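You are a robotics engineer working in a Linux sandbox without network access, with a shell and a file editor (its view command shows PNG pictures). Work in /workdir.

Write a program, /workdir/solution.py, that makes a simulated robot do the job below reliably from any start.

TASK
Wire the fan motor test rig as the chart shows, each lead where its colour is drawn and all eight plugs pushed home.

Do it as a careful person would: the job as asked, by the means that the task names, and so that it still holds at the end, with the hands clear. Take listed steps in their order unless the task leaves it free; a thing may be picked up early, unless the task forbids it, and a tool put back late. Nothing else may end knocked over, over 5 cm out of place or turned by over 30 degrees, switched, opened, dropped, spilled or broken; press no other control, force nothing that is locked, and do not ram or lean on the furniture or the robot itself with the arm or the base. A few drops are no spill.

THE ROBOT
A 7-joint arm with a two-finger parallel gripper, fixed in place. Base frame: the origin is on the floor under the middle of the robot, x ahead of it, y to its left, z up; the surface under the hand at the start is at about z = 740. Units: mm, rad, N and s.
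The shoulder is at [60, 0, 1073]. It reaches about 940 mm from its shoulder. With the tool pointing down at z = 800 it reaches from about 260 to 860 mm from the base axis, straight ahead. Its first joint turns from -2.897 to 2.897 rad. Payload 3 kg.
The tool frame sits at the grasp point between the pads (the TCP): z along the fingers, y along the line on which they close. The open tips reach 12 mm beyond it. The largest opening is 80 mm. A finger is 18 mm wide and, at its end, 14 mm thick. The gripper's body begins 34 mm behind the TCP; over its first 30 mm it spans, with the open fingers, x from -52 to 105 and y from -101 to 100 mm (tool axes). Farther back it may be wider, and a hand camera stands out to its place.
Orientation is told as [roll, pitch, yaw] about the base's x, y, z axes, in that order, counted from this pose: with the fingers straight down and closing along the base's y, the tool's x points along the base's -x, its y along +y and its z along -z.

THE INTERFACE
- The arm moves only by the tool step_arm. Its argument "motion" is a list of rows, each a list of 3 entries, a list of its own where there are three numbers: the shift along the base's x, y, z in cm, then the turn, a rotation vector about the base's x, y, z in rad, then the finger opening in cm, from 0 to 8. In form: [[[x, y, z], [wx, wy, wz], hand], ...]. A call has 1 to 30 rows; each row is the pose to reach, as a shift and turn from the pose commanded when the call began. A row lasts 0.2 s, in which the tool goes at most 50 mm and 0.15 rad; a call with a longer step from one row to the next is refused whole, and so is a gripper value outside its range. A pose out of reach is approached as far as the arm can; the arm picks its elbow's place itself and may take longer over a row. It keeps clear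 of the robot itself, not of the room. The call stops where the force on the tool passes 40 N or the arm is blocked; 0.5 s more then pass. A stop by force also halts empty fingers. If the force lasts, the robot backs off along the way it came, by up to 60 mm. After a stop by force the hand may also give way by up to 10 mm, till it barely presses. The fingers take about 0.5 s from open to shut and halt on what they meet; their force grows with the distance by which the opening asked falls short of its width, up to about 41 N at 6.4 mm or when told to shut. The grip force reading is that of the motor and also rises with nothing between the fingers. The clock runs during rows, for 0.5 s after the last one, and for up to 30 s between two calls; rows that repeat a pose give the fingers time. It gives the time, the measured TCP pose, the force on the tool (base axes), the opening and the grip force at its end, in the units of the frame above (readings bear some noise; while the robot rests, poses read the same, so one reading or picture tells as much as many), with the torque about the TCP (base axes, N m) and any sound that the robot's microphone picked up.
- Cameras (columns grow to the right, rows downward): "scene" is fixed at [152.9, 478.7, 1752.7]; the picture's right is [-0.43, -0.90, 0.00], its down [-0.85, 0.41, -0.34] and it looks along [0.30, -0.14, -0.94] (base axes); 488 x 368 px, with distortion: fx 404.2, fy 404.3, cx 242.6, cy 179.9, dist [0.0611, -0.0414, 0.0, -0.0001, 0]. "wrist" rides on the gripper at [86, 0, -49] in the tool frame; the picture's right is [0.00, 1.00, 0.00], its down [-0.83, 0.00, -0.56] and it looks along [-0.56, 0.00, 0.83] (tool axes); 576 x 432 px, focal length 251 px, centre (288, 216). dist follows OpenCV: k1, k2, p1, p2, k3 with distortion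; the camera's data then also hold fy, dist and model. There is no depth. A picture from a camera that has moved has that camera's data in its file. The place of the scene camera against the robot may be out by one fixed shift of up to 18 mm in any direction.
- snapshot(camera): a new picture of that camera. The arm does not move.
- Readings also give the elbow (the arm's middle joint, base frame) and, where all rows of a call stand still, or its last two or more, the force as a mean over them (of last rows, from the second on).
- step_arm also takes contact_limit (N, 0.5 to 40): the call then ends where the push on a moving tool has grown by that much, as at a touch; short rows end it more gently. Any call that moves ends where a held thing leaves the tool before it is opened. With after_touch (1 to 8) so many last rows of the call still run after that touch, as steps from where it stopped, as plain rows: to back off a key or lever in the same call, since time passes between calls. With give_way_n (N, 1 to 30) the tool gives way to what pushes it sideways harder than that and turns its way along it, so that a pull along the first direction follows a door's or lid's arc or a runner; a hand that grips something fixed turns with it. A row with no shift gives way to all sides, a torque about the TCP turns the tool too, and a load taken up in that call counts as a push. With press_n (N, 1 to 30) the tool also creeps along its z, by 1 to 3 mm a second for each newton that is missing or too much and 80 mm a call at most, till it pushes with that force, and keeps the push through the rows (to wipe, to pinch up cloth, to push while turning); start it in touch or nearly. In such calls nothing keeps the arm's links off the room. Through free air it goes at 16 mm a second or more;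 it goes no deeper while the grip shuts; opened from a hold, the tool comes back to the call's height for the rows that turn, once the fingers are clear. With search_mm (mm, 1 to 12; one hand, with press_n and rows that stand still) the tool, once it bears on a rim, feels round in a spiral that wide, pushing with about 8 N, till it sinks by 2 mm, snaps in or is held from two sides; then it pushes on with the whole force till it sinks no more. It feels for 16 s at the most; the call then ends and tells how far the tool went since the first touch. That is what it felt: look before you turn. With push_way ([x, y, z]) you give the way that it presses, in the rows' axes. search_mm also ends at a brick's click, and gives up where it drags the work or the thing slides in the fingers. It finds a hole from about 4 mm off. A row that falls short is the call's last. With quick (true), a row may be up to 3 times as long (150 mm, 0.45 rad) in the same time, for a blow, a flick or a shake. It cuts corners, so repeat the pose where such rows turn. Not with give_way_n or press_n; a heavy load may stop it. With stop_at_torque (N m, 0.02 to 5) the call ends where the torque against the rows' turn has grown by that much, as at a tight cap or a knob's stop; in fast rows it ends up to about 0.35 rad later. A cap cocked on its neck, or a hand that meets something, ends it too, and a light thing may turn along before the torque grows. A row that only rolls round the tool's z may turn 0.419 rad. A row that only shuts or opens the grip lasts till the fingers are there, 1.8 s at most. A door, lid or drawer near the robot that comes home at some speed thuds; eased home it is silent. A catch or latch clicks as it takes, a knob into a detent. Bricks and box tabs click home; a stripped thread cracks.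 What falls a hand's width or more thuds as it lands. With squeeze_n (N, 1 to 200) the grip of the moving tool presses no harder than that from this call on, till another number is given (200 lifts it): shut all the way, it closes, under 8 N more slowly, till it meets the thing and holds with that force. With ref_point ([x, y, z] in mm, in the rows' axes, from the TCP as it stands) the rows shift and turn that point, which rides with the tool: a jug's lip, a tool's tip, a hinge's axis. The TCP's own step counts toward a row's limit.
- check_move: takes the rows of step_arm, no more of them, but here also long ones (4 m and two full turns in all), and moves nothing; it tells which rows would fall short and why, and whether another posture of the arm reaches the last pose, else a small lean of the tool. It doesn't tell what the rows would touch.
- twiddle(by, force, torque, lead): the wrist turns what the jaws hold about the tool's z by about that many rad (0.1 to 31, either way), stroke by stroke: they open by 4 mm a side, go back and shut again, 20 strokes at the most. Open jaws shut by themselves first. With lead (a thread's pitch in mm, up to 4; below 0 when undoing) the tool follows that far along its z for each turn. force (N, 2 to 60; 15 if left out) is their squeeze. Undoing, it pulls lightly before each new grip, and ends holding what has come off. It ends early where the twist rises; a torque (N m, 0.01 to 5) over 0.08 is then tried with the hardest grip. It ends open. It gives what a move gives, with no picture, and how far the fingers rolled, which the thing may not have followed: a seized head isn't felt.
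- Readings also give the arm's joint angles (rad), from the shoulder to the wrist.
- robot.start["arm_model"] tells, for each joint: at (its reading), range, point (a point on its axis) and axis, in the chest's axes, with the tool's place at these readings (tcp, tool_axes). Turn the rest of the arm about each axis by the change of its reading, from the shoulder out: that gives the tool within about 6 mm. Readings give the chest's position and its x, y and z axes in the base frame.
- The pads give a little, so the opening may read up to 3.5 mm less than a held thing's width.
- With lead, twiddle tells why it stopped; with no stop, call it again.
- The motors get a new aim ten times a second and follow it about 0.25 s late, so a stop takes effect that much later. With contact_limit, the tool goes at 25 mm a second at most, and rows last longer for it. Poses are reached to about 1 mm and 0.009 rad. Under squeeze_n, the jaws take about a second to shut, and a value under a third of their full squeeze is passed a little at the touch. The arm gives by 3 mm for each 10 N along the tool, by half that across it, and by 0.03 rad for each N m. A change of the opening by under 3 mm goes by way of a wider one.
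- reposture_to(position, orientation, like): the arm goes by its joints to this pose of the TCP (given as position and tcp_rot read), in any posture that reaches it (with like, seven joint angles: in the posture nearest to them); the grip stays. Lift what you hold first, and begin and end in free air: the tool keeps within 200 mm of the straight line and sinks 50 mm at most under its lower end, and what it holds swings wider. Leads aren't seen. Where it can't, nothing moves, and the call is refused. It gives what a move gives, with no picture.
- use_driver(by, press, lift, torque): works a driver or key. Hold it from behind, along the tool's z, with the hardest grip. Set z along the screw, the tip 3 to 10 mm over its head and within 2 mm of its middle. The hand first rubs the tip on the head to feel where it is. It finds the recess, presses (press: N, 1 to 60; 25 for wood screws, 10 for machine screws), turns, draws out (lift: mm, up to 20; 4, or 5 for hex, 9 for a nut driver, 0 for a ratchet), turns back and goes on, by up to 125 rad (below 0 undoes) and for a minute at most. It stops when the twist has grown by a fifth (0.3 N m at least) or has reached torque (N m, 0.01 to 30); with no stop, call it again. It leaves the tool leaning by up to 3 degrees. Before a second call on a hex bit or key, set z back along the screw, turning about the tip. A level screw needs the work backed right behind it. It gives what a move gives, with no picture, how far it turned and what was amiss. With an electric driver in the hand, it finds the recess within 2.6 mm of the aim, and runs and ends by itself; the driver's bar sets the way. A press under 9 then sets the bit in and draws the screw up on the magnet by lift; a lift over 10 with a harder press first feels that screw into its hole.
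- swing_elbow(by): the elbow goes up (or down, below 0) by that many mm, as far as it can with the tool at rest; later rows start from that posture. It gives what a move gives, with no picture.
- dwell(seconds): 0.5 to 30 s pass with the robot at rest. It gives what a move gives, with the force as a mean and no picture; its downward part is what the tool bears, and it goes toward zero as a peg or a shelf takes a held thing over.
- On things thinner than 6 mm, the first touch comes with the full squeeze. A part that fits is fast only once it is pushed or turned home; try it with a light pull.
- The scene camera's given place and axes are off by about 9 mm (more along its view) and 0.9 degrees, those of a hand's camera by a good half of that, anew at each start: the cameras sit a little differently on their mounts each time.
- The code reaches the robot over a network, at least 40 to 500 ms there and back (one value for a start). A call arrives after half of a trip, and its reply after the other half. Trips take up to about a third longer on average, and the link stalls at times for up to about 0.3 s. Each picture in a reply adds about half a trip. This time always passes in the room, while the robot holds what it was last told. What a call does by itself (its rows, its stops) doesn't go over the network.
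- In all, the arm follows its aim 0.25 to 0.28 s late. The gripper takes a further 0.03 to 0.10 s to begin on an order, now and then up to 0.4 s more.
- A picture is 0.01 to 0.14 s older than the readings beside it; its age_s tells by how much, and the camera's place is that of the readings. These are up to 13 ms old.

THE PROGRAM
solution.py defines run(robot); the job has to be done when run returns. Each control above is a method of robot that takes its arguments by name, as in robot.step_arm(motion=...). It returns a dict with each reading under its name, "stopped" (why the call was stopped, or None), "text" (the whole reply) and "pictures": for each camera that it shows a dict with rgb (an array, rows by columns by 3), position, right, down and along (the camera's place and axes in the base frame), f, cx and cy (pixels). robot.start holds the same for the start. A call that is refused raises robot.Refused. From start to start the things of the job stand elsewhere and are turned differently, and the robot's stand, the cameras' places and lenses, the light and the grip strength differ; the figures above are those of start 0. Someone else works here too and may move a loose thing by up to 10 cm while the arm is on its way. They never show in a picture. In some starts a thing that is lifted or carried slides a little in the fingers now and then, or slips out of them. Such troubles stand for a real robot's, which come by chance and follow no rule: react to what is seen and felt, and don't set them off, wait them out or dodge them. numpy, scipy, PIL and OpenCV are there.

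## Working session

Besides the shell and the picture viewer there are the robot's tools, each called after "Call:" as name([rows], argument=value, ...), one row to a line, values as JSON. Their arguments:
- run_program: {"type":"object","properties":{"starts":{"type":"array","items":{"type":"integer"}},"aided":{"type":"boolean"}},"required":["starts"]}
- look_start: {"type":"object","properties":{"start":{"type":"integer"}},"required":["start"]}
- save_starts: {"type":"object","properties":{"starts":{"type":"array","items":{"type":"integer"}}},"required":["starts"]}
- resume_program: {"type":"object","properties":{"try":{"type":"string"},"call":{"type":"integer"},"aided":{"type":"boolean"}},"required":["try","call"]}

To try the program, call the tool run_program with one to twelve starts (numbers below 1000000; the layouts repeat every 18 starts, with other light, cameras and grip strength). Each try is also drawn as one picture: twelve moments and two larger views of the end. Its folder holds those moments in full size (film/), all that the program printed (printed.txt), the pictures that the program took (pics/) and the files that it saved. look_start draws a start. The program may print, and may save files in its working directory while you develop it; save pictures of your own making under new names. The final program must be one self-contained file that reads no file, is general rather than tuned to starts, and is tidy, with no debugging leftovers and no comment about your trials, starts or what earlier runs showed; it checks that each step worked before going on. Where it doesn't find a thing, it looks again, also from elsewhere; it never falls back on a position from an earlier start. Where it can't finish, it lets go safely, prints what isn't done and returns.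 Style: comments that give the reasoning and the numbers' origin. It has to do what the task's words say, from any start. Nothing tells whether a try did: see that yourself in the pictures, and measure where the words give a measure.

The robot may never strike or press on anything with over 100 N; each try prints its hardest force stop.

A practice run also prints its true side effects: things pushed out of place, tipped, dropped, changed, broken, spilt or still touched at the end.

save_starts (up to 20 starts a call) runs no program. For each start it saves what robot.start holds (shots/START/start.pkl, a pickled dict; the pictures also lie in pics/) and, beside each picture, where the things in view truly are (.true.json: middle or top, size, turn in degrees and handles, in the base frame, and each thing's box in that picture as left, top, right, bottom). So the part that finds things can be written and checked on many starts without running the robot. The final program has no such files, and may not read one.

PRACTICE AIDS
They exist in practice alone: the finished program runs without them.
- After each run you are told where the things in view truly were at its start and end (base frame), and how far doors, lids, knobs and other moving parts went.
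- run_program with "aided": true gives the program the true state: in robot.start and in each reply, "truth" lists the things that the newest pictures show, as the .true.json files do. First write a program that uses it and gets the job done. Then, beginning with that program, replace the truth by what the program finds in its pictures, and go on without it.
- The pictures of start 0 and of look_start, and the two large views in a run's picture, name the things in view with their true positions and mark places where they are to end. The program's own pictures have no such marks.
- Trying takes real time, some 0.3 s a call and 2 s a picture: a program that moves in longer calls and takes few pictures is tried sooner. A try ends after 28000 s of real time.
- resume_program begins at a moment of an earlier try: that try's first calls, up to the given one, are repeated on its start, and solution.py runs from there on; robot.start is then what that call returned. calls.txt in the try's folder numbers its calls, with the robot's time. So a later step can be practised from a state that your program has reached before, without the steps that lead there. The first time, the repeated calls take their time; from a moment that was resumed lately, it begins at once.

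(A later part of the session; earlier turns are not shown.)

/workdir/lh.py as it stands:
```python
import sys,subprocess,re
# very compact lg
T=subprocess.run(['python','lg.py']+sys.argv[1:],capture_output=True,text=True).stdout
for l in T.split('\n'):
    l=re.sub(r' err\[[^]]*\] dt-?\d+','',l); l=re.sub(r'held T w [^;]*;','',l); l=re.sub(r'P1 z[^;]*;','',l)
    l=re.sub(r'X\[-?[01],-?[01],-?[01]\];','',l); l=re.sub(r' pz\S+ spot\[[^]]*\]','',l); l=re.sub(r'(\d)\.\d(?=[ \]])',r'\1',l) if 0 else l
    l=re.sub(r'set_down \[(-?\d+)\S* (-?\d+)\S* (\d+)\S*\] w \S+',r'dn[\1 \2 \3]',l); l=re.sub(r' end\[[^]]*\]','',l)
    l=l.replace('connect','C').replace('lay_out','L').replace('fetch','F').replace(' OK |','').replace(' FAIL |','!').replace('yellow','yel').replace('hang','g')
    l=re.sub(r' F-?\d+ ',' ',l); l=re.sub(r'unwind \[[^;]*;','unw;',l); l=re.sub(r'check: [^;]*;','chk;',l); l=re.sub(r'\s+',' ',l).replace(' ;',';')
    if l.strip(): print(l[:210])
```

Call:
run_program(starts=[1,4,6,8,11,12,14,15,16,17,5,9], aided=true)

```text
start 1: the simulator could not run this start; take another

start 4: the program ran to its end; ended at 3597 s after 1353 calls; force stops 0; side effects: none; picture: runs/023_start4/film.png
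truly, at the start (base frame, mm): red test lead middle [377.0, 599.0, 763.0]; red plug middle [359.0, 681.0, 763.0], turned -161.0 degrees; red plug middle [537.0, 512.0, 753.0], turned 118.0 degrees; yellow test lead middle [345.0, 689.0, 762.0]; yellow plug middle [402.0, 638.0, 747.0], turned -110.0 degrees; yellow plug middle [327.0, 792.0, 747.0], turned -116.0 degrees; blue test lead middle [591.0, 370.0, 756.0]; blue plug middle [490.0, 555.0, 749.0], turned -128.0 degrees; blue plug middle [705.0, 223.0, 747.0], turned 73.0 degrees; black test lead middle [634.0, 293.0, 751.0]; black plug middle [605.0, 442.0, 766.0], turned -89.0 degrees; black plug middle [756.0, 254.0, 747.0], turned 124.0 degrees
truly, at the end (base frame, mm): red test lead middle [455.0, 564.0, 798.0]; red plug middle [424.0, 683.0, 800.0], turned -28.0 degrees; red plug middle [503.0, 607.0, 800.0], turned 16.0 degrees; yellow test lead middle [508.0, 566.0, 842.0]; yellow plug middle [397.0, 715.0, 800.0], turned 34.0 degrees; yellow plug middle [609.0, 497.0, 800.0], turned -31.0 degrees; blue test lead middle [642.0, 462.0, 802.0]; blue plug middle [720.0, 399.0, 800.0], turned 148.0 degrees; blue plug middle [648.0, 466.0, 800.0], turned 49.0 degrees; black test lead middle [663.0, 510.0, 822.0]; black plug middle [755.0, 363.0, 800.0], turned 94.0 degrees; black plug middle [536.0, 575.0, 800.0], turned 33.0 degrees
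All eight plugs are home: {'red': ['switch IN', 'supply +'], 'yellow': ['switch OUT', 'motor +'], 'blue': ['motor -', 'ammeter +'], 'black': ['supply -', 'ammeter -']}
seated 8 Cred Fbla Cbla Fred Cred Fblu Cblu Cblu!507 Cblu!560 Fbla Cbla Fyel Cyel Fyel Fyel Cyel!971 Cyel!1032 Cyel Lblu Cblu | calls 1353 sim 3596 real 5299

start 6: the program did not end by itself; ended at 179 s after 102 calls; force stops 0; side effects: none; picture: runs/023_start6/film.png
truly, at the start (base frame, mm): red test lead middle [311.0, 472.0, 765.0]; red plug middle [405.0, 429.0, 766.0], turned -74.0 degrees; red plug middle [294.0, 541.0, 747.0], turned -129.0 degrees; yellow test lead middle [353.0, 361.0, 755.0]; yellow plug middle [372.0, 500.0, 766.0], turned -5.0 degrees; yellow plug middle [494.0, 342.0, 766.0], turned -48.0 degrees; blue test lead middle [601.0, 108.0, 753.0]; blue plug middle [709.0, 120.0, 748.0], turned -130.0 degrees; blue plug middle [628.0, 174.0, 770.0], turned -45.0 degrees; black test lead middle [449.0, 247.0, 755.0]; black plug middle [471.0, 303.0, 770.0], turned -45.0 degrees; black plug middle [563.0, 262.0, 767.0], turned 171.0 degrees
truly, at the end (base frame, mm): red test lead middle [311.0, 472.0, 765.0]; red plug middle [405.0, 429.0, 766.0], turned -74.0 degrees; red plug middle [294.0, 541.0, 747.0], turned -129.0 degrees; yellow test lead middle [353.0, 361.0, 755.0]; yellow plug middle [372.0, 500.0, 766.0], turned -5.0 degrees; yellow plug middle [494.0, 342.0, 766.0], turned -48.0 degrees; blue test lead middle [580.0, 217.0, 777.0]; blue plug middle [685.0, 129.0, 752.0], turned -161.0 degrees; blue plug middle [570.0, 324.0, 800.0], turned -45.0 degrees; black test lead middle [449.0, 247.0, 755.0]; black plug middle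 [471.0, 303.0, 770.0], turned -45.0 degrees; black plug middle [563.0, 262.0, 767.0], turned 171.0 degrees; wiring chart middle [737.0, 519.0, 890.0], turned -39.0 degrees

start 8: the program ran to its end; ended at 3772 s after 1705 calls; force stops 0; side effects: rig yellow lead b is still touched; picture: runs/023_start8/film.png
truly, at the start (base frame, mm): red test lead middle [373.0, 583.0, 754.0]; red plug middle [410.0, 603.0, 747.0], turned -34.0 degrees; red plug middle [451.0, 648.0, 747.0], turned -16.0 degrees; yellow test lead middle [621.0, 293.0, 780.0]; yellow plug middle [723.0, 268.0, 766.0], turned 30.0 degrees; yellow plug middle [626.0, 261.0, 770.0], turned 138.0 degrees; blue test lead middle [738.0, 78.0, 757.0]; blue plug middle [824.0, 72.0, 747.0], turned 161.0 degrees; blue plug middle [730.0, 148.0, 770.0], turned -45.0 degrees; black test lead middle [710.0, 138.0, 764.0]; black plug middle [774.0, 127.0, 747.0], turned 178.0 degrees; black plug middle [718.0, 180.0, 748.0], turned -10.0 degrees
truly, at the end (base frame, mm): red test lead middle [520.0, 371.0, 797.0]; red plug middle [539.0, 431.0, 800.0], turned 35.0 degrees; red plug middle [464.0, 506.0, 800.0], turned 31.0 degrees; blue test lead middle [657.0, 251.0, 837.0]; blue plug middle [675.0, 291.0, 800.0], turned -80.0 degrees; blue plug middle [750.0, 222.0, 801.0], turned -139.0 degrees; black test lead middle [661.0, 153.0, 765.0]; black plug middle [549.0, 290.0, 779.0], turned -79.0 degrees; black plug middle [651.0, 39.0, 747.0], turned -120.0 degrees
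Not done, because cap. No plug is home in: switch OUT, supply -, motor +, ammeter -
seated 4 Cyel Cblu Fred Cred Fred Lred Cred Fbla Fyel!549 Fblu Fyel!647 Fyel!696 Cblu Cbla Cblu Fbla!983 Fbla!1038 Fbla!1092 Cbla!1178 Cbla Fbla!1310 Fbla!1363 Fbla!1416 Fbla!1465 Fbla!1516 Cbla!1609 Fbla!1668 | calls 1705 sim 3772 real 7251

start 11: the program ran to its end; ended at 2741 s after 1139 calls; force stops 1, the hardest at 40 N; side effects: none; picture: runs/023_start11/film.png
truly, at the start (base frame, mm): red test lead middle [203.0, 469.0, 748.0]; red plug middle [198.0, 591.0, 747.0], turned 70.0 degrees; red plug middle [259.0, 548.0, 770.0], turned 11.0 degrees; yellow test lead middle [288.0, 482.0, 757.0]; yellow plug middle [237.0, 656.0, 747.0], turned -47.0 degrees; yellow plug middle [404.0, 429.0, 749.0], turned -151.0 degrees; blue test lead middle [730.0, 226.0, 774.0]; blue plug middle [679.0, 70.0, 747.0], turned 30.0 degrees; blue plug middle [613.0, 284.0, 766.0], turned 130.0 degrees; black test lead middle [503.0, 255.0, 759.0]; black plug middle [443.0, 390.0, 747.0], turned 30.0 degrees; black plug middle [661.0, 167.0, 766.0], turned -63.0 degrees
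truly, at the end (base frame, mm): red test lead middle [371.0, 420.0, 779.0]; red plug middle [359.0, 542.0, 800.0], turned 39.0 degrees; red plug middle [430.0, 466.0, 800.0], turned -15.0 degrees; yellow test lead middle [390.0, 403.0, 781.0]; yellow plug middle [539.0, 356.0, 800.0], turned -27.0 degrees; yellow plug middle [324.0, 573.0, 800.0], turned 14.0 degrees; blue test lead middle [618.0, 323.0, 798.0]; blue plug middle [651.0, 251.0, 800.0], turned 52.0 degrees; blue plug middle [569.0, 328.0, 800.0], turned -96.0 degrees; black test lead middle [578.0, 317.0, 808.0]; black plug middle [468.0, 437.0, 800.0], turned 76.0 degrees; black plug middle [677.0, 217.0, 800.0], turned -32.0 degrees
All eight plugs are home: {'red': ['switch IN', 'supply +'], 'yellow': ['switch OUT', 'motor +'], 'blue': ['motor -', 'ammeter +'], 'black': ['supply -', 'ammeter -']}
seated 8 Cred Cblu Fblu Cblu Fbla Cbla Lred Cred Fyel Cyel Fbla!670 Cbla!762 Cbla Fyel!903 Fyel Cyel | calls 1139 sim 2740 real 4489

start 12: the program ran to its end; ended at 3925 s after 1488 calls; force stops 4, the hardest at 40 N; side effects: none; picture: runs/023_start12/film.png
truly, at the start (base frame, mm): red test lead middle [384.0, 617.0, 744.0]; red plug middle [418.0, 707.0, 747.0], turned -74.0 degrees; red plug middle [388.0, 666.0, 747.0], turned -136.0 degrees; yellow test lead middle [529.0, 361.0, 777.0]; yellow plug middle [623.0, 281.0, 747.0], turned -47.0 degrees; yellow plug middle [468.0, 463.0, 763.0], turned 162.0 degrees; blue test lead middle [735.0, 148.0, 772.0]; blue plug middle [789.0, 45.0, 747.0], turned -127.0 degrees; blue plug middle [767.0, 138.0, 747.0], turned 36.0 degrees; black test lead middle [584.0, 212.0, 757.0]; black plug middle [638.0, 243.0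, 770.0], turned -20.0 degrees; black plug middle [604.0, 346.0, 766.0], turned -5.0 degrees
truly, at the end (base frame, mm): red test lead middle [505.0, 418.0, 779.0]; red plug middle [541.0, 433.0, 800.0], turned 64.0 degrees; red plug middle [464.0, 506.0, 800.0], turned 33.0 degrees; yellow test lead middle [542.0, 435.0, 801.0]; yellow plug middle [644.0, 321.0, 800.0], turned -44.0 degrees; yellow plug middle [425.0, 541.0, 805.0], turned -81.0 degrees; blue test lead middle [625.0, 247.0, 804.0]; blue plug middle [678.0, 288.0, 801.0], turned -19.0 degrees; blue plug middle [680.0, 231.0, 747.0], turned 50.0 degrees; black test lead middle [628.0, 277.0, 797.0]; black plug middle [782.0, 188.0, 801.0], turned -117.0 degrees; black plug middle [565.0, 401.0, 804.0], turned -80.0 degrees
solution.py:1986: RuntimeWarning: invalid value encountered in arccos
  return 'err%s dt%d'%(plug.at(9,4.5,0)-c,np.degrees(np.arccos(-plug.axis[2]))-t)
cent call last):
  File "solution.py", line 2070, in run
    try: _run(_Robot(robot))
         ~~~~^^^^^^^^^^^^^^^
  File "solution.py", line 1943, in run
    job.work()
    ~~~~~~~~^^
  File "solution.py", line 1920, in work
    done = getattr(self, step.kind)(step)
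  File "solution.py", line 2010, in g
    if before: before(s,*a,**k)
               ~~~~~~^^^^^^^^^^
  File "solution.py", line 2020, in _b
    _say('STEP',_desc(step),_err(step.plug) if step.kind!='fetch' else ''); _draw(s,step); _LOG.append(('state',_N[0],_state(s))); _SUM.append('%s%s'%(step.kind[0].upper(),step.colour[:3]))
                            ~~~~^^^^^^^^^^^
  File "solution.py", line 1986, in _err
    return 'err%s dt%d'%(plug.at(9,4.5,0)-c,np.degrees(np.arccos(-plug.axis[2]))-t)
           ~~~~~~~~~~~~^~~~~~~~~~~~~~~~~~~~~~~~~~~~~~~~~~~~~~~~~~~~~~~~~~~~~~~~~~~~
ValueError: cannot convert float NaN to integer

seated 6 Fbla Fblu Cblu Fbla Cbla Fblu!342 Fyel Cyel!460 Cyel!546 Cyel!633 Cyel Cyel Fblu!841 Fred Cred Cred Fbla!1073 Fbla!1122 Fbla Cbla!1266 Cbla!1364 Cbla!1447 | calls 1488 sim 3925 real 5590

start 14: the simulator could not run this start; take another

start 15: the program did not end by itself; ended at 676 s after 335 calls; force stops 0; side effects: rig black lead a is still touched; picture: runs/023_start15/film.png
truly, at the start (base frame, mm): red test lead middle [371.0, 555.0, 760.0]; red plug middle [319.0, 719.0, 747.0], turned -71.0 degrees; red plug middle [530.0, 443.0, 748.0], turned -166.0 degrees; yellow test lead middle [336.0, 524.0, 750.0]; yellow plug middle [189.0, 674.0, 747.0], turned 145.0 degrees; yellow plug middle [465.0, 496.0, 768.0], turned 56.0 degrees; blue test lead middle [651.0, 52.0, 753.0]; blue plug middle [654.0, 82.0, 747.0], turned -164.0 degrees; blue plug middle [698.0, 156.0, 747.0], turned 132.0 degrees; black test lead middle [445.0, 285.0, 745.0]; black plug middle [440.0, 387.0, 747.0], turned 92.0 degrees; black plug middle [493.0, 381.0, 747.0], turned 11.0 degrees
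truly, at the end (base frame, mm): red test lead middle [371.0, 555.0, 760.0]; red plug middle [319.0, 719.0, 747.0], turned -67.0 degrees; red plug middle [530.0, 443.0, 748.0], turned -166.0 degrees; yellow test lead middle [475.0, 552.0, 799.0]; yellow plug middle [358.0, 679.0, 800.0], turned -1.0 degrees; blue test lead middle [633.0, 330.0, 788.0]; black test lead middle [445.0, 286.0, 752.0]; black plug middle [439.0, 387.0, 772.0], turned 63.0 degrees; black plug middle [493.0, 381.0, 747.0], turned 11.0 degrees; wiring chart middle [762.0, 632.0, 890.0], turned -39.0 degrees

start 16: the program ran to its end; ended at 3244 s after 1409 calls; force stops 0; side effects: none; picture: runs/023_start16/film.png
truly, at the start (base frame, mm): red test lead middle [170.0, 577.0, 734.0]; red plug middle [218.0, 622.0, 749.0], turned -39.0 degrees; red plug middle [280.0, 630.0, 748.0], turned 175.0 degrees; yellow test lead middle [430.0, 552.0, 760.0]; yellow plug middle [332.0, 707.0, 747.0], turned -160.0 degrees; yellow plug middle [595.0, 451.0, 747.0], turned -134.0 degrees; blue test lead middle [666.0, 298.0, 762.0]; blue plug middle [644.0, 405.0, 752.0], turned 149.0 degrees; blue plug middle [685.0, 343.0, 766.0], turned 31.0 degrees; black test lead middle [462.0, 323.0, 750.0]; black plug middle [520.0, 331.0, 755.0], turned 161.0 degrees; black plug middle [558.0, 329.0, 747.0], turned 38.0 degrees
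truly, at the end (base frame, mm): red test lead middle [444.0, 566.0, 789.0]; red plug middle [461.0, 647.0, 800.0], turned -7.0 degrees; red plug middle [534.0, 580.0, 800.0], turned -141.0 degrees; yellow test lead middle [535.0, 550.0, 810.0]; yellow plug middle [430.0, 679.0, 800.0], turned 12.0 degrees; yellow plug middle [651.0, 464.0, 800.0], turned 56.0 degrees; blue test lead middle [684.0, 368.0, 803.0]; blue plug middle [683.0, 431.0, 800.0], turned 53.0 degrees; blue plug middle [752.0, 356.0, 800.0], turned -16.0 degrees; black test lead middle [670.0, 418.0, 796.0]; black plug middle [565.0, 542.0, 800.0], turned -75.0 degrees; black plug middle [789.0, 324.0, 800.0], turned 46.0 degrees
All eight plugs are home: {'red': ['switch IN', 'supply +'], 'yellow': ['switch OUT', 'motor +'], 'blue': ['motor -', 'ammeter +'], 'black': ['supply -', 'ammeter -']}
seated 8 Cblu Cred Cbla Cbla Fblu Cblu!357 Cblu Fyel Lyel Cyel Fred Cred Fyel!750 Fyel!801 Fyel Cyel!936 Fyel Fyel Cyel!1066 Cyel Fyel Fyel Cyel | calls 1409 sim 3244 real 4910

start 17: the program ran to its end; ended at 4670 s after 1827 calls; force stops 1, the hardest at 40 N; side effects: none; picture: runs/023_start17/film.png
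truly, at the start (base frame, mm): red test lead middle [395.0, 432.0, 763.0]; red plug middle [287.0, 592.0, 747.0], turned 35.0 degrees; red plug middle [522.0, 316.0, 747.0], turned -155.0 degrees; yellow test lead middle [388.0, 363.0, 758.0]; yellow plug middle [378.0, 445.0, 748.0], turned 21.0 degrees; yellow plug middle [498.0, 341.0, 766.0], turned -165.0 degrees; blue test lead middle [647.0, 120.0, 760.0]; blue plug middle [626.0, 240.0, 747.0], turned -21.0 degrees; blue plug middle [732.0, 113.0, 750.0], turned 64.0 degrees; black test lead middle [529.0, 224.0, 761.0]; black plug middle [561.0, 274.0, 748.0], turned -151.0 degrees; black plug middle [658.0, 172.0, 762.0], turned -175.0 degrees
truly, at the end (base frame, mm): red test lead middle [425.0, 451.0, 834.0]; red plug middle [392.0, 506.0, 800.0], turned 18.0 degrees; red plug middle [462.0, 435.0, 800.0], turned -87.0 degrees; yellow test lead middle [427.0, 406.0, 787.0]; yellow plug middle [358.0, 538.0, 800.0], turned -3.0 degrees; yellow plug middle [574.0, 328.0, 800.0], turned -145.0 degrees; blue test lead middle [601.0, 217.0, 797.0]; blue plug middle [678.0, 217.0, 800.0], turned -67.0 degrees; blue plug middle [612.0, 289.0, 800.0], turned 52.0 degrees; black test lead middle [565.0, 285.0, 777.0]; black plug middle [673.0, 277.0, 747.0], turned 125.0 degrees; black plug middle [497.0, 402.0, 799.0], turned -60.0 degrees
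Not done, because cap. No plug is home in: supply -, ammeter -
seated 6 Cyel Fbla Fblu Fbla Cblu Cblu Fbla Cbla!474 Cbla Cbla!613 Cbla!688 Fred Cred Fbla Cbla!927 Fred!980 Fred!1029 Fred Lred Cred Fyel Cyel Fbla!1375 Fbla!1428 Fbla!1484 Fbla!1537 Fbla!1590 Fbla!1643 Fbla!1698 Fbla!1751 | calls 1827 sim 4669 real 6126

start 5: the simulator could not run this start; take another

start 9: the program ran to its end; ended at 3528 s after 1501 calls; force stops 0; side effects: none; picture: runs/023_start9/film.png
truly, at the start (base frame, mm): red test lead middle [218.0, 652.0, 759.0]; red plug middle [248.0, 719.0, 747.0], turned -17.0 degrees; red plug middle [298.0, 725.0, 748.0], turned -159.0 degrees; yellow test lead middle [417.0, 430.0, 761.0]; yellow plug middle [352.0, 542.0, 766.0], turned 117.0 degrees; yellow plug middle [444.0, 460.0, 747.0], turned 57.0 degrees; blue test lead middle [617.0, 372.0, 791.0]; blue plug middle [647.0, 238.0, 770.0], turned 95.0 degrees; blue plug middle [497.0, 399.0, 751.0], turned 113.0 degrees; black test lead middle [444.0, 347.0, 754.0]; black plug middle [378.0, 523.0, 749.0], turned -103.0 degrees; black plug middle [550.0, 329.0, 770.0], turned 20.0 degrees
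truly, at the end (base frame, mm): red test lead middle [350.0, 585.0, 799.0]; red plug middle [426.0, 541.0, 801.0], turned -95.0 degrees; red plug middle [359.0, 612.0, 803.0], turned 43.0 degrees; yellow test lead middle [419.0, 529.0, 813.0]; yellow plug middle [319.0, 646.0, 800.0], turned -60.0 degrees; yellow plug middle [545.0, 428.0, 800.0], turned 56.0 degrees; blue test lead middle [602.0, 386.0, 802.0]; blue plug middle [649.0, 320.0, 800.0], turned 28.0 degrees; blue plug middle [495.0, 402.0, 747.0], turned -117.0 degrees; black test lead middle [589.0, 350.0, 800.0]; black plug middle [466.0, 505.0, 800.0], turned 44.0 degrees; black plug middle [683.0, 290.0, 804.0], turned 68.0 degrees
Not done, because cap. No plug is home in: motor -
seated 7 Cblu Cyel Fred Cred Fbla Fbla Cbla Lbla Fyel Cyel Cbla Fred!733 Fred!780 Fred!826 Fred!864 Fred!910 Fred!947 Fblu!992 Fblu!1038 Fblu!1084 Fblu!1130 Fred Fred Cred Fblu!1325 Fblu!1374 Fblu!1422 Fblu!1470 | calls 1501 sim 3527 real 5129
```

```bash
cd /workdir; ls runs | grep 023; for s in 6 15; do cat runs/023_start$s/printed.txt | tail -5; tail -3 runs/023_start$s/log.txt; done; for s in 4 11 16; do tail -1 runs/023_start$s/log.txt; done; dmesg 2>/dev/null | tail -3; cat /sys/fs/cgroup/memory.events 2>/dev/null; grep -h HOME runs/023_*/log.txt | sed 's/.*HOME//' | awk '{print $2,$6,$8}' | sort -k2 -n | tr '\n' ';'
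```

```text
023_start1
023_start11
023_start12
023_start14
023_start15
023_start16
023_start17
023_start4
023_start5
023_start6
023_start8
023_start9
[74 146s]   HOME 5 True -1.0 F17 light -0.7 true [60.0]
[74 146s]   insert True
[74 146s]   -> True q [ 0.6  0.4  0.   2.   0.   0.7 -0.2]
[325 658s] STEP lay_out black c4.8 at[-142  -14    7] h-25 t0 a90 q0.46 s1.9 err[-0.5 -1.9  0. ] dt0
[332 673s]   take True w 13.3 off [ 1.   0.6 -1.1]
[335 676s]   held True w 13.3 [-1  1 -1] dt1 > [-1  1 -1] dt1 
[1353 3597s] {'step_arm': [857, 3736.1500000953674], 'snapshot': [459, 776.1272640228271], 'check_move': [34, 114.09586095809937], 'reposture_to': [3, 6.451998949050903]} 405.850640582
[1139 2741s] {'step_arm': [737, 2951.3706171512604], 'snapshot': [371, 577.6596450805664], 'check_move': [27, 28.164767026901245], 'reposture_to': [4, 17.68868112564087]} 350.553636302
[1409 3244s] {'step_arm': [879, 3520.0099041461945], 'snapshot': [493, 749.4080574512482], 'check_move': [34, 30.461523294448853], 'reposture_to': [3, 8.565696716308594]} 412.192980566
False -27.1 [];False -26.9 [];False -25.8 [];False -25.2 [];False -23.9 [];False -23.8 [];False -23.1 [];False -19.9 [59.0];False -13.6 [];True -0.7 [60.0];True -0.7 [60.0];True -0.7 [60.0];True -0.7 [60.0];True -0.7 [60.0];True -0.7 [60.0];True -0.6 [60.0];True -0.6 [60.0];True -0.5 [60.0];True -0.5 [60.0];True -0.5 [60.0];True -0.5 [60.0];True -0.5 [60.0];True -0.5 [60.0];True -0.5 [60.0];True -0.5 [60.0];True -0.5 [60.0];True -0.5 [60.0];True -0.5 [60.0];True -0.5 [60.0];True -0.5 [60.0];True -0.5 [60.0];True -0.4 [60.0];True -0.4 [60.0];True -0.4 [60.0];True -0.4 [60.0];True -0.4 [60.0];True -0.3 [60.0];True -0.3 [60.0];True -0.3 [60.0];True -0.3 [60.0];True -0.3 [60.0];True -0.3 [60.0];True -0.3 [60.0];True -0.3 [60.0];True -0.3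 [60.0];True -0.3 [60.0];True -0.3 [60.0];True -0.3 [60.0];True -0.3 [60.0];True -0.3 [60.0];True -0.3 [60.0];True -0.2 [60.0];True -0.2 [60.0];True -0.2 [60.0];True -0.2 [60.0];True -0.2 [60.0];True -0.2 [60.0];True -0.2 [60.0];True -0.2 [60.0];True -0.1 [60.0];True -0.1 [60.0];True -0.1 [60.0];True -0.1 [60.0];True -0.1 [60.0];True -0.1 [60.0];True -0.1 [60.0];True -0.1 [60.0];True -0.1 [60.0];True -0.1 [60.0];True -0.1 [60.0];True -0.1 [60.0];True -0.0 [60.0];True -0.0 [60.0];True -0.0 [60.0];True -0.0 [60.0];True -0.0 [60.0];True -0.0 [60.0];True -0.0 [60.0];True -0.0 [60.0];True 0.0 [60.0];True 0.0 [60.0];True 0.0 [60.0];True 0.0 [60.0];True 0.1 [60.0];True 0.1 [60.0];True 0.1 [60.0];True 0.1 [60.0];True 0.1 [60.0];True 0.1 [60.0];True 0.1 [60.0];True 0.1 [60.0];True 0.1 [60.0];True 0.2 [60.0];True 0.2 [60.0];True 0.2 [60.0];True 0.2 [60.0];True 0.4 [60.0];True 0.4 [60.0];True 1.2 [64.0];True 1.4 [63.0];False 2.4 [63.0];False 2.5 [63.0];False 3.0 [63.0];False 3.4 [64.0];False 3.5 [63.0];False 3.5 [64.0];False 3.6 [64.0];
```

```bash
cd /workdir; sed -i 's/l=re.sub(r.unwind/l=re.sub(r"HOME \\d (T|F!) \\S+ F?-?\\d* ?light (\\S+) true \\[[^]]*\\]",r"H\\2",l); l=re.sub(r\x27unwind/' lh.py; python lh.py 023 9 17 | cut -c1-200
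```

```text
17 45 C yel c0.8 at[-47 10 37] h-6 t8 a0 q0.6 s2.4 sock4; w13.1; seat h0 c0.6; P15 z86.4 snap [-4 -2 -18]; short [-0.7 -51.1 98.4] wanted [0 -53 89.3] [0.1 0.6 0.5 2 -0.4 0.7 0]; H0.1; IN
17 112 F black c4.4 at[-93 -25 40] h119 t0 g108(hid15); w2.8; dn[-200 -10 30]
17 167 F blue c3.8 at[-87 -182 33] h42 t0 g125(hid0); w2.6; dn[-195 -226 30]
17 207 F black c3.0 at[-244 9 53] h-16 t0 g91(hid72); w2.4; dn[-154 215 30]
17 259 C blue c1.9 at[-52 -164 25] h-6 t0 a-60 q0.7 s1.4 sock6; w18.7; seat h-167 c0.9; P15 z82.0 snap [0 0 -16]; unw; short [0.6 -203.5 98.9] wanted [0 -203 89.3] [0.7 0.7 -0.4 1.8 0.3 0.8 -0.7]; H0.
17 321 C blue c2.1 at[-138 -109 7] h19 t13 a-76 q0.7 s2.0 sock5; w13.4; seat h-174 c2.2; P15 z81.3 snap [-2 -1 -17]; unw; H0.1; IN
17 385 F black c5.3 at[-64 40 48] h139 t0 g55(hid15); w2.8; dn[-187 -109 30]
17 438! C black c2.3 at[-188 -134 7] h17 t13 a-76 q0.4 s1.5 sock3; stop: stopped in row 6: the force on the tool passed its limit at 40 N (the F [-0.6,-0.3,-0.6] w 2; w13.4; chk; short by 9.0; seat h-
17 514 C black c-1.0 at[0 57 72] h6 t0 a0 q1.0 s1.0 sock3; w13.5; stop: pop F [-0.2,0.4,-1.0] w 13.5; seat h6 c0.1; SWEEP; P15 z76.6 [0 -1 -4]; P28 z73.7 snap; H-0.1; IN
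17 601! C black c2.4 at[-166 83 7] h-41 t13 a-76 q0.5 s1.4 sock7; w13.3; stop: stopped in row 1: the held thing left the tool; the commanded pose is F [-0.4,0.9,-0.2] w 0.; held F! w 0.2 [6 -3 24] dt2
17 655! C black c3.6 at[-165 93 7] h-44 t14 a-76 q0.5 s1.5 sock7; w13.2; seat h-185 c1.8; P15 z87.1 [-3 -1 -3]; P28 z82.4 snap; stop: pop F [0.2,0.5,0.3] w 23.3; stop: thud F [-0.9,0.1,1.0] w 23.3; H-
17 728 F red c4.6 at[-63 297 23] h89 t0 g56(hid0); w2.8; dn[-210 229 30]
17 777 C red c2.1 at[-169 248 7] h74 t13 a-76 q0.7 s1.9 sock1; w13.1; seat h174 c1.1; P15 z82.4 snap [-2 -2 -18]; short [1.8 208.9 98.2] wanted [0 209 89.3] [0.9 0.5 0.1 2 -0.1 0.6 0.3]; H-0.0; IN
17 844 F black c5.0 at[-86 -84 83] h8 t0 g157(hid15); w3.1; dn[-172 -83 30]
17 896! C black c3.7 at[-164 -113 7] h-68 t14 a-76 q0.5 s0.4 sock7; w18.5; seat h-167 c1.1; P15 z81.9 snap [2 1 -12]; stop: pop F [0.2,0.6,-1.2] w 27.5; H-23.1; insert F!
17 967! F red c4.6 at[-90 55 52] h46 t0 g176(hid0); w2.9; X[-1,4,-2]; dn[-131 -3 144]
17 1016! F red c5.0 at[-130 -5 34] h11 t0 g154(hid0); w3.3; X[-1,4,-2]; dn[-134 -5 155]
17 1065 F red c5.5 at[-156 -12 28] h-51 t24 g36(hid0); w3.2; dn[-192 -4 30]
17 1113 L red c6.4 at[-164 -18 7] h60 t0 a90 q0.6 s1.2; w13.4; laid T [-190 12] h-75
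17 1166 C red c0.9 at[-193 25 20] h0 t38 a15 q0.6 s1.7 sock2; w13.7; seat h47 c0.5; P15 z87.7 [-1 -1 -11]; P28 z82.6 snap; unw; short [0.5 104.1 98.6] wanted [0 103 89.3] [1.1 0.5 -0.3 2 0.2 0.6 -0.1]
17 1232 F yel c5.7 at[-96 144 24] h185 t0 g113(hid0); w3.0; dn[-190 114 30]
17 1283 C yel c2.4 at[-162 156 7] h-57 t13 a-76 q0.7 s1.9 sock0; w13.3; seat h132 c1.5; P15 z80.5 snap [0 -2 -18]; unw; H0.0; IN
17 1360! F black c7.3 at[-23 0 77] h-77 t0 g308(hid170); w2.5; X[-1,1,-4]; X[-1,4,-4]; dn[-28 -13 128]
17 1415! F black c9.4 at[-44 -92 59] h-115 t24 g256(hid15); w2.4; X[-1,5,-3]; dn[-64 -94 147]
17 1470! F black c8.6 at[-52 -24 76] h71 t0 g328(hid20); w2.7; X[-1,3,-3]; ARC; X[-1,6,-5]; dn[-42 -23 104]
17 1524! F black c9.4 at[-71 -61 58] h55 t0 g279(hid23); w2.9; X[-3,6,-4]; dn[-44 -63 145]
17 1577! F black c9.2 at[-56 -48 111] h72 t0 g303(hid15); w2.8; X[-2,6,-4]; dn[-28 -41 145]
17 1630! F black c10.4 at[-53 -48 112] h-113 t24 g314(hid15); w2.8; X[-1,4,-4]; dn[-28 -39 147]
17 1685! F black c11.5 at[-58 -58 99] h30 t0 g305(hid15); w3.1; X[-2,6,-5]; dn[-36 -51 148]
17 1738! F black c12.6 at[-53 -52 115] h-91 t0 g335(hid15); w3.2; stop: CONTACT pop F [-0.3,0.6,0.0] w 3.2; dn[-35 -46 151]
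9 45 C blue c-0.6 at[-64 -261 39] h138 t0 a0 q0.7 s2.5 sock6; w13.4; seat h30 c0.6; P15 z81.0 snap [0 0 -6]; short [0.8 -201.9 98.5] wanted [0 -203 89.3] [0.5 0.7 -0 1.7 0 0.8 -0.3]; H0.1; IN
9 106 C yel c0.5 at[-60 162 36] h162 t13 a0 q0.7 s2.6 sock0; w13.3; seat h30 c0.8; P15 z84.5 snap [0 -1 -6]; H-0.0; IN
9 175 F red c3.4 at[-52 383 30] h45 t0 g72(hid0); w2.5; dn[-212 275 30]
9 211 C red c2.0 at[-169 245 7] h27 t13 a-76 q0.6 s1.8 sock2; w13.4; seat h174 c2.3; X[1,1,2]; P15 z87.8 [4 2 -11]; P28 z81.3 snap; H0.2; IN
9 273 F black c3.7 at[-180 -92 4] h83 t0 g60(hid15); w3.2; dn[-178 -199 30] X[-1,0,0]
9 326 F black c4.2 at[-104 0 29] h76 t0 g54(hid0); w2.3; dn[-174 -46 30]
9 378 C black c3.2 at[-137 -185 15] h20 t11 a55 q0.5 s1.3 sock7; w13.2; seat h5 c1.0; SWEEP; P15 z81.3 snap [-1 -2 -7]; short [-0.9 -249 98.3] wanted [0 -249 89.3] [0.1 0.7 0.4 1.6 -0.3 0.8 -0.1]; H0.
9 460 L black c5.2 at[-157 -11 7] h-21 t0 a90 q0.5 s1.0; X[-1,0,2]; w13.1; laid T [-182 -46] h-30
9 516 F yel c4.7 at[-88 20 26] h8 t0 g69(hid0); w2.5; dn[-209 33 30]
9 568 C yel c3.5 at[-195 42 7] h167 t13 a-76 q0.6 s1.4 sock4; w13.5; seat h-174 c4.1; P15 z85.2 snap [-2 0 -17]; H0.2; IN
9 640 C black c3.4 at[-193 -43 7] h156 t14 a-76 q0.5 s0.6 sock3; w13.0; seat h174 c0.5; SWEEP; X[0,-2,0]; P15 z84.9 [-1 -1 -12]; P28 z80.5 snap; H0.1; IN
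9 726! F red c6.1 at[-60 182 23] h90 t0 g127(hid0); take F! w 16.0 off [0.1 -0.5 5.4]
9 766! F red c7.3 at[-58 201 42] h75 t0 g103(hid0); w3.0; X[1,1,-3]; X[2,2,-2]; dn[-54 218 112]
9 812! F red c6.0 at[-52 238 72] h67 t0 g75(hid0); w3.5; X[1,2,-3]; ARC; dn[-45 261 88]
9 858! F red c6.3 at[-37 285 57] h64 t0 g44(hid0); X[-1,0,3]; take F! w 16.0 off [1.1 0.4 5.3]
9 897! F red c7.5 at[-48 77 59] h0 t0 g317(hid0); w2.7; X[3,0,-3]; dn[-41 176 150]
9 942! F red c8.3 at[-30 281 63] h27 t0 g59(hid0); X[-2,-1,4]; take F! w 16.4 off [-0.4 0 9.4]
9 978! F blue c6.9 at[25 -241 55] h28 t0 g318(hid0); w2.9; ARC; X[1,-1,-2]; dn[21 -234 95]
9 1024! F blue c6.8 at[40 -215 70] h30 t0 g303(hid0); w2.6; X[1,-2,-3]; ARC; X[0,-2,-1]; dn[39 -214 90]
9 1070! F blue c7.2 at[29 -220 89] h53 t0 g320(hid0); w2.5; X[1,-2,-2]; ARC; X[1,-2,-2]; dn[29 -219 104]
9 1116! F blue c7.8 at[25 -217 92] h-96 t0 g319(hid0); w2.9; X[0,-2,-3]; ARC; X[0,-2,-1]; dn[25 -216 98]
9 1162 F red c9.2 at[-24 287 57] h74 t0 g44(hid0); w2.9; dn[-165 263 30]
9 1204 F red c6.9 at[-146 235 6] h-30 t0 g70(hid0); w2.6; dn[-187 188 30]
9 1246 C red c2.1 at[-191 234 7] h206 t13 a-76 q0.7 s2.0 sock1; w13.1; seat h174 c1.2; X[2,2,1]; P15 z86.5 [-1 0 -7]; P28 z84.0; X[0,0,2]; stop: snap F [-2.3,-4.2,19.9] w 0.0; short [1.6 209.2 99.7] w
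9 1310! F blue c9.1 at[26 -214 89] h94 t0 g322(hid0); w3.2; X[1,-2,-3]; ARC; X[1,-1,-2]; dn[25 -214 98]
9 1359! F blue c9.5 at[40 -186 73] h-121 t24 g278(hid0); w2.8; X[2,-3,-4]; ARC; X[3,-2,-2]; dn[34 -182 97]
9 1408! F blue c9.2 at[37 -179 85] h80 t0 g277(hid0); w3.1; X[3,-2,-3]; ARC; X[1,-3,-2]; dn[32 -175 109]
9 1456! F blue c10.0 at[38 -173 87] h-92 t0 g268(hid0); w3.0; X[2,-2,-4]; ARC; X[2,-3,-2]; dn[33 -169 108]
```

```bash
cd /workdir; sed -i 's/l=l.replace(.connect.,.C.)/l=re.sub(r"short \\[[^]]*\\] wanted \\[[^]]*89.3\\] \\[[^]]*\\];","",l); l=re.sub(r"stop: stopped in row \\d+: the force on the tool passed its limit at (\\d+) N[^;]*",r"HARD\\1",l); l=re.sub(r"stop: stopped in row \\d+: the held thing left[^;]*","SLIP",l); l=re.sub(r"stop: (CONTACT )?(pop|thud|snap)[^;]*",r"\\2",l); l=l.replace("connect","C")/' lh.py; python lh.py 023 8 12 | cut -c1-180; python lh.py 023 4 11 16 f | cut -c1-180
```

```text
12 45 F black c5.0 at[-99 -115 30] h-6 t0 g110(hid26); w3.0; dn[-130 -219 30]
12 97 F blue c3.7 at[-53 -306 48] h120 t0 g89(hid0); w2.9; dn[-130 -30 30]
12 142 C blue c2.1 at[-163 -15 14] h12 t13 a55 q0.6 s1.1 sock5; w13.5; seat h5 c1.0; P15 z83.8 snap [0 0 -6]; H-0.0; IN
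12 204 F black c4.5 at[-156 -171 18] h82 t0 g102(hid15); w3.1; dn[-183 -268 30]
12 256 C black c2.2 at[-167 -335 7] h27 t21 a-68 q0.4 s2.2 sock7; w13.1; seat h-186 c1.7; P15 z82.1 snap [2 1 -18]; H-0.2; IN
12 328! F blue c3.4 at[-110 -86 44] h144 t0 g72(hid0); w2.8; X[1,3,-5]; dn[-56 -114 158]
12 376 F yel c4.7 at[-88 55 83] h7 t0 g207(hid0); w2.6; dn[-170 82 30]
12 428! C yel c5.4 at[-167 227 16] h0 t39 a55 q0.5 s1.2 sock0; w17.7; seat h35 c1.0; P15 z83.2 [-2 -6 -16]; P28 z81.3; H3.5; insert F!
12 498! C yel c-0.9 at[0 255 72] h-53 t0 a0 q1.0 s1.0 sock0; w13.6; seat h-6 c0.3; SWEEP; X[0,0,2]; P15 z81.9 [0 2 -3]; P28 z80.2; X[1,1,2]; H3.4; insert F!
12 584! C yel c-0.7 at[0 255 72] h174 t0 a0 q1.0 s1.0 sock0; w13.4; seat h174 c0.0; SWEEP; P15 z80.2 [0 1 -3]; P28 z78.1 snap; H3.0; insert F!
12 671 C yel c-0.4 at[0 255 72] h-6 t0 a0 q1.0 s1.0 sock0; w13.7; pop; seat h-6 c0.0; SWEEP; X[0,-1,2]; P15 z83.4 [2 2 -2]; P28 z80.5 snap; H1.2; IN
12 756 C yel c2.8 at[-160 234 7] h-35 t13 a-76 q0.7 s0.3 sock4; w13.3; seat h-180 c1.4; P15 z76.1 snap [-2 0 -19]; unw; H-0.1; IN
12 828! F blue c6.6 at[-111 -90 78] h-60 t0 g269(hid0); w2.7; X[0,5,-2]; dn[-124 -158 147]
12 873 F red c5.0 at[-57 356 4] h74 t0 g220(hid0); w3.5; dn[-170 330 30]
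12 909 C red c3.2 at[-162 232 7] h23 t14 a-76 q0.6 s1.9 sock2; w13.2; seat h-168 c3.3; P15 z81.6 snap [-2 -2 -18]; H-0.3; IN
12 971 C red c3.2 at[-134 170 7] h-41 t13 a-76 q0.7 s1.5 sock1; w13.2; seat h167 c2.0; SWEEP; P15 z84.5 snap [-1 -1 -7]; H-0.1; IN
12 1060! F black c6.3 at[14 -226 94] h0 t0 g292(hid37); w2.7; dn[-30 -165 151]
12 1113! F black c5.6 at[-33 -222 118] h-14 t0 g170(hid170); w0.1
12 1162 F black c5.6 at[-69 0 25] h98 t0 g65(hid15); HARD40; w2.9; dn[-196 -53 30]
12 1216! C black c3.8 at[-208 -25 7] h24 t13 a-76 q0.5 s1.4 sock3; w13.6; seat h-174 c2.4; SWEEP; P15 z87.2 [5 5 -14]; P28 z84.8 snap; H2.4; insert F!
12 1306! C black c-0.8 at[0 57 71] h96 t0 a0 q1.0 s1.0 sock3; w13.5; pop; seat h161 c0.5; SWEEP; P15 z85.8 [0 1 -2]; P28 z84.6; P15 z86.1 [-6 -1 -12]; P28 z85.9; P15 z98.0 [5 -7 -2
12 1404! C black c4.6 at[-183 -58 14] h46 t40 a30 q0.6 s0.6 sock3; w18.1; seat h144 c2.2; SWEEP; X[0,0,4]; P15 z89.0 [-1 2 -12]; P28 z87.7; X[-1,0,2]; unw; HARD40; H3.6; insert F!
8 45 C yel c-0.5 at[-64 -83 40] h4 t16 a-15 q0.7 s2.6 sock4; w13.6; seat h150 c0.9; P15 z81.7 snap [-1 0 -16]; H-0.3; IN
8 110 C blue c0.5 at[-61 -236 40] h1 t5 a0 q0.6 s2.8 sock5; w13.6; seat h0 c0.0; P15 z80.2 snap [0 0 -16]; H-0.1; IN
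8 179 F red c3.6 at[-9 356 19] h-61 t0 g103(hid0); w3.0; dn[-201 219 30]
8 217 C red c3.4 at[-153 186 7] h140 t13 a-76 q0.7 s1.8 sock2; w13.2; seat h-168 c3.9; P15 z83.3 snap [0 0 -6]; H-0.3; IN
8 280 F red c3.9 at[-72 233 38] h66 t0 g73(hid0); w2.9; dn[-192 233 30]
8 324 L red c5.2 at[-183 181 7] h69 t0 a90 q0.7 s1.8; w13.7; laid T [-183 255] h-30
8 372 C red c2.0 at[-207 253 7] h189 t14 a-76 q0.7 s1.7 sock1; w13.3; seat h162 c0.9; P15 z83.3 snap [0 0 -6]; H-0.3; IN
8 442 F black c5.1 at[-100 -159 36] h-13 t0 g39(hid15); w3.3; dn[-148 40 30]
8 535! F yel c5.3 at[-71 -43 55] h3 t0 g238(hid15); w3.1; X[1,4,1]; dn[-170 -120 64] X[1,4,1]; X[1,4,2]
8 581 F blue c4.7 at[-81 -1 33] h-47 t0 g108(hid0); w3.1; dn[-187 -70 30]
8 633! F yel c5.2 at[-64 -104 52] h44 t0 g122(hid0); w3.1; X[0,3,-3]; ARC; X[0,5,-2]; dn[-63 -104 90]
8 683! F yel c5.6 at[-124 -108 39] h-10 t0 g175(hid0); w3.1; X[3,0,-1]; dn[-154 107 135]
8 775 C blue c2.0 at[-60 284 32] h118 t44 a15 q0.6 s1.2 sock5; w13.4; seat h18 c0.6; P15 z89.2 [-2 -1 -11]; P28 z79.3 snap; H-0.3; IN
8 847 C black c3.5 at[-183 222 7] h20 t13 a-76 q0.6 s1.4 sock3; w13.3; seat h-174 c1.9; P15 z78.5 snap [0 0 -6]; H-0.3; IN
8 911 C blue c2.8 at[-220 109 7] h86 t34 a55 q0.7 s1.7 sock6; w13.5; seat h0 c2.3; P15 z82.9 snap [1 1 -7]; H-0.3; IN
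8 978! F black c6.2 at[-6 -173 58] h58 t0 g54(hid15); take F! w 16.2 off [1.4 -0.1 13.2]
8 1024! F black c6.0 at[-19 -64 77] h106 t24 g294(hid135); w3.0; X[0,3,-4]; dn[-17 -3 168]
8 1078! F black c5.3 at[27 -100 113] h-87 t0 g187(hid84); w3.0; X[-2,4,-2]; dn[-81 -116 181]
8 1173! C black c2.6 at[-88 143 29] h34 t21 a-68 q0.7 s0.9 sock3; X[0,0,2]; take F! w 28.0 off [0.2 1.1 13.1]
8 1219 C black c4.1 at[-94 146 32] h-141 t52 a45 q0.6 s1.6 sock3; w13.4; seat h23 c1.3; P15 z93.7 [-2 -4 -12]; P28 z86.3 snap; unw; H-0.4; IN
8 1295! F black c5.6 at[34 90 91] h117 t0 g330(hid124); w3.1; X[-1,1,-4]; X[-1,2,-3]; dn[-42 4 143]
8 1350! F black c5.0 at[-16 -30 120] h-8 t0 g218(hid170); w3.0; X[-1,3,-2]; dn[-46 -32 174]
8 1403! F black c5.8 at[-52 -45 108] h-5 t0 g242(hid170); w3.0; X[0,3,-3]; dn[-46 -32 179]
8 1452! F black c6.4 at[-14 -37 88] h7 t0 g206(hid170); w2.6; X[-1,3,-2]; dn[-85 -81 177]
8 1503! F black c6.6 at[-76 -91 82] h47 t0 g197(hid15); w2.9; X[-1,5,-3]; dn[-97 -86 192]
8 1597! C black c3.2 at[-2 76 69] h74 t10 a45 q0.4 s0.5 sock3; w19.5; X[-9,-1,-6]; X[0,1,3]
8 1655! F black c7.5 at[20 -98 115] h0 t0 g171(hid164); w3.2; X[-4,7,-4]; dn[-119 -260 258]
11 656! F black c4.5 at[-74 -198 26] h143 t0 g113(hid15); w2.9; dn[-190 -142 46]
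11 710! C black c3.1 at[-181 -173 18] h-12 t20 a-76 q0.6 s1.8 sock7; w17.5; seat h-179 c1.5; SWEEP; P15 z94.4 [-5 3 -1]; P15 z92.5 [-2 -6 -2]; P15 z78.1 [-10 -8 -13]; P28 z77.3; in
11 890! F yel c5.2 at[-88 252 30] h16 t0 g138(hid0); w3.0; X[-1,3,-1]; dn[-170 38 134]
16 344! C blue c2.4 at[-189 -39 7] h113 t30 a-60 q0.6 s1.5 sock5; X[0,0,2]; w13.3; SLIP; the commanded pose is F [-0.3,-0.3,0.3] w 0.; held F! w 0.0 [10 12 26] dt0 > [10 12 26] dt0
16 735! F yel c6.7 at[-43 307 38] h173 t0 g335(hid0); w3.0; X[0,1,-4]; X[-1,3,-3]; dn[-35 213 130]
16 788! F yel c6.6 at[-62 247 48] h141 t24 g252(hid0); w3.2; X[-2,4,-4]; dn[-34 146 166]
16 930! C yel c4.8 at[-132 -63 9] h85 t16 a-76 q0.7 s2.0 sock4; X[2,-1,1]; take F! w 27.7 off [1.7 1.2 10.4]
16 1061! C yel c4.1 at[-152 81 9] h57 t15 a-76 q0.7 s1.9 sock0; X[0,0,2]; take F! w 27.4 off [3.2 1.5 10.6]
4 475! C blue c2.4 at[-151 -119 8] h33 t30 a55 q0.7 s1.8 sock6; w13.0; seat h12 c1.4; P15 z89.0 [-1 -2 -8]; P28 z86.2; X[2,2,0]; H2.5; insert F!
4 547! C blue c-0.0 at[0 -203 72] h102 t0 a0 q1.0 s1.0 sock6; w14.9; held F! w 2.2 [-13 0 -5] dt-27 > [-13 0 -5] dt-27; X[1,1,5]
4 948! C yel c4.2 at[-158 111 10] h154 t7 a-76 q0.6 s0.4 sock4; w13.0; X[-2,5,-2]; carry_to FAILED 1; insert F!; laid T [-171 19] h75
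4 1009! C yel c4.1 at[-168 20 7] h88 t21 a-68 q0.6 s1.1 sock4; w13.1; short [-106.3 -50.3 144.9] wanted [-10.9 -50.7 127] [1.7 1 -1 2.3 -0 -0.6 -2.1]; carry_to FAILED 4; insert F!;
```

```bash
cd /workdir; grep -n "HOME" runs/023_start12/log.txt | cut -c1-80 | sed -n 3,14p; python t31.py 023_12:498:0,255,60:50:25 023_12:584:0,255,60:50:25 023_12:756:0,255,60:50:60 023_12:1306:0,57,60:50:25 023_4:547:0,-203,60:50:25
```

```text
63:[460 1266s]   HOME 0 False 1.9 F17 light 3.5 true [64.0]
82:[546 1484s]   HOME 0 False 2.5 F22 light 3.4 true [64.0]
100:[633 1715s]   HOME 0 False 1.5 F16 light 3.0 true [63.0]
119:[718 1933s]   HOME 0 True 1.3 F18 light 1.2 true [64.0]
132:[790 2120s]   HOME 4 True 0.1 F14 light -0.1 true [60.0]
154:[941 2533s]   HOME 2 True -0.4 F16 light -0.3 true [60.0]
171:[1020 2740s]   HOME 1 True 0.0 F16 light -0.1 true [60.0]
209:[1266 3337s]   HOME 3 False 1.5 F21 light 2.4 true [63.0]
252:[1447 3833s]   HOME 3 False 3.9 F4 light 3.6 true [64.0]
```

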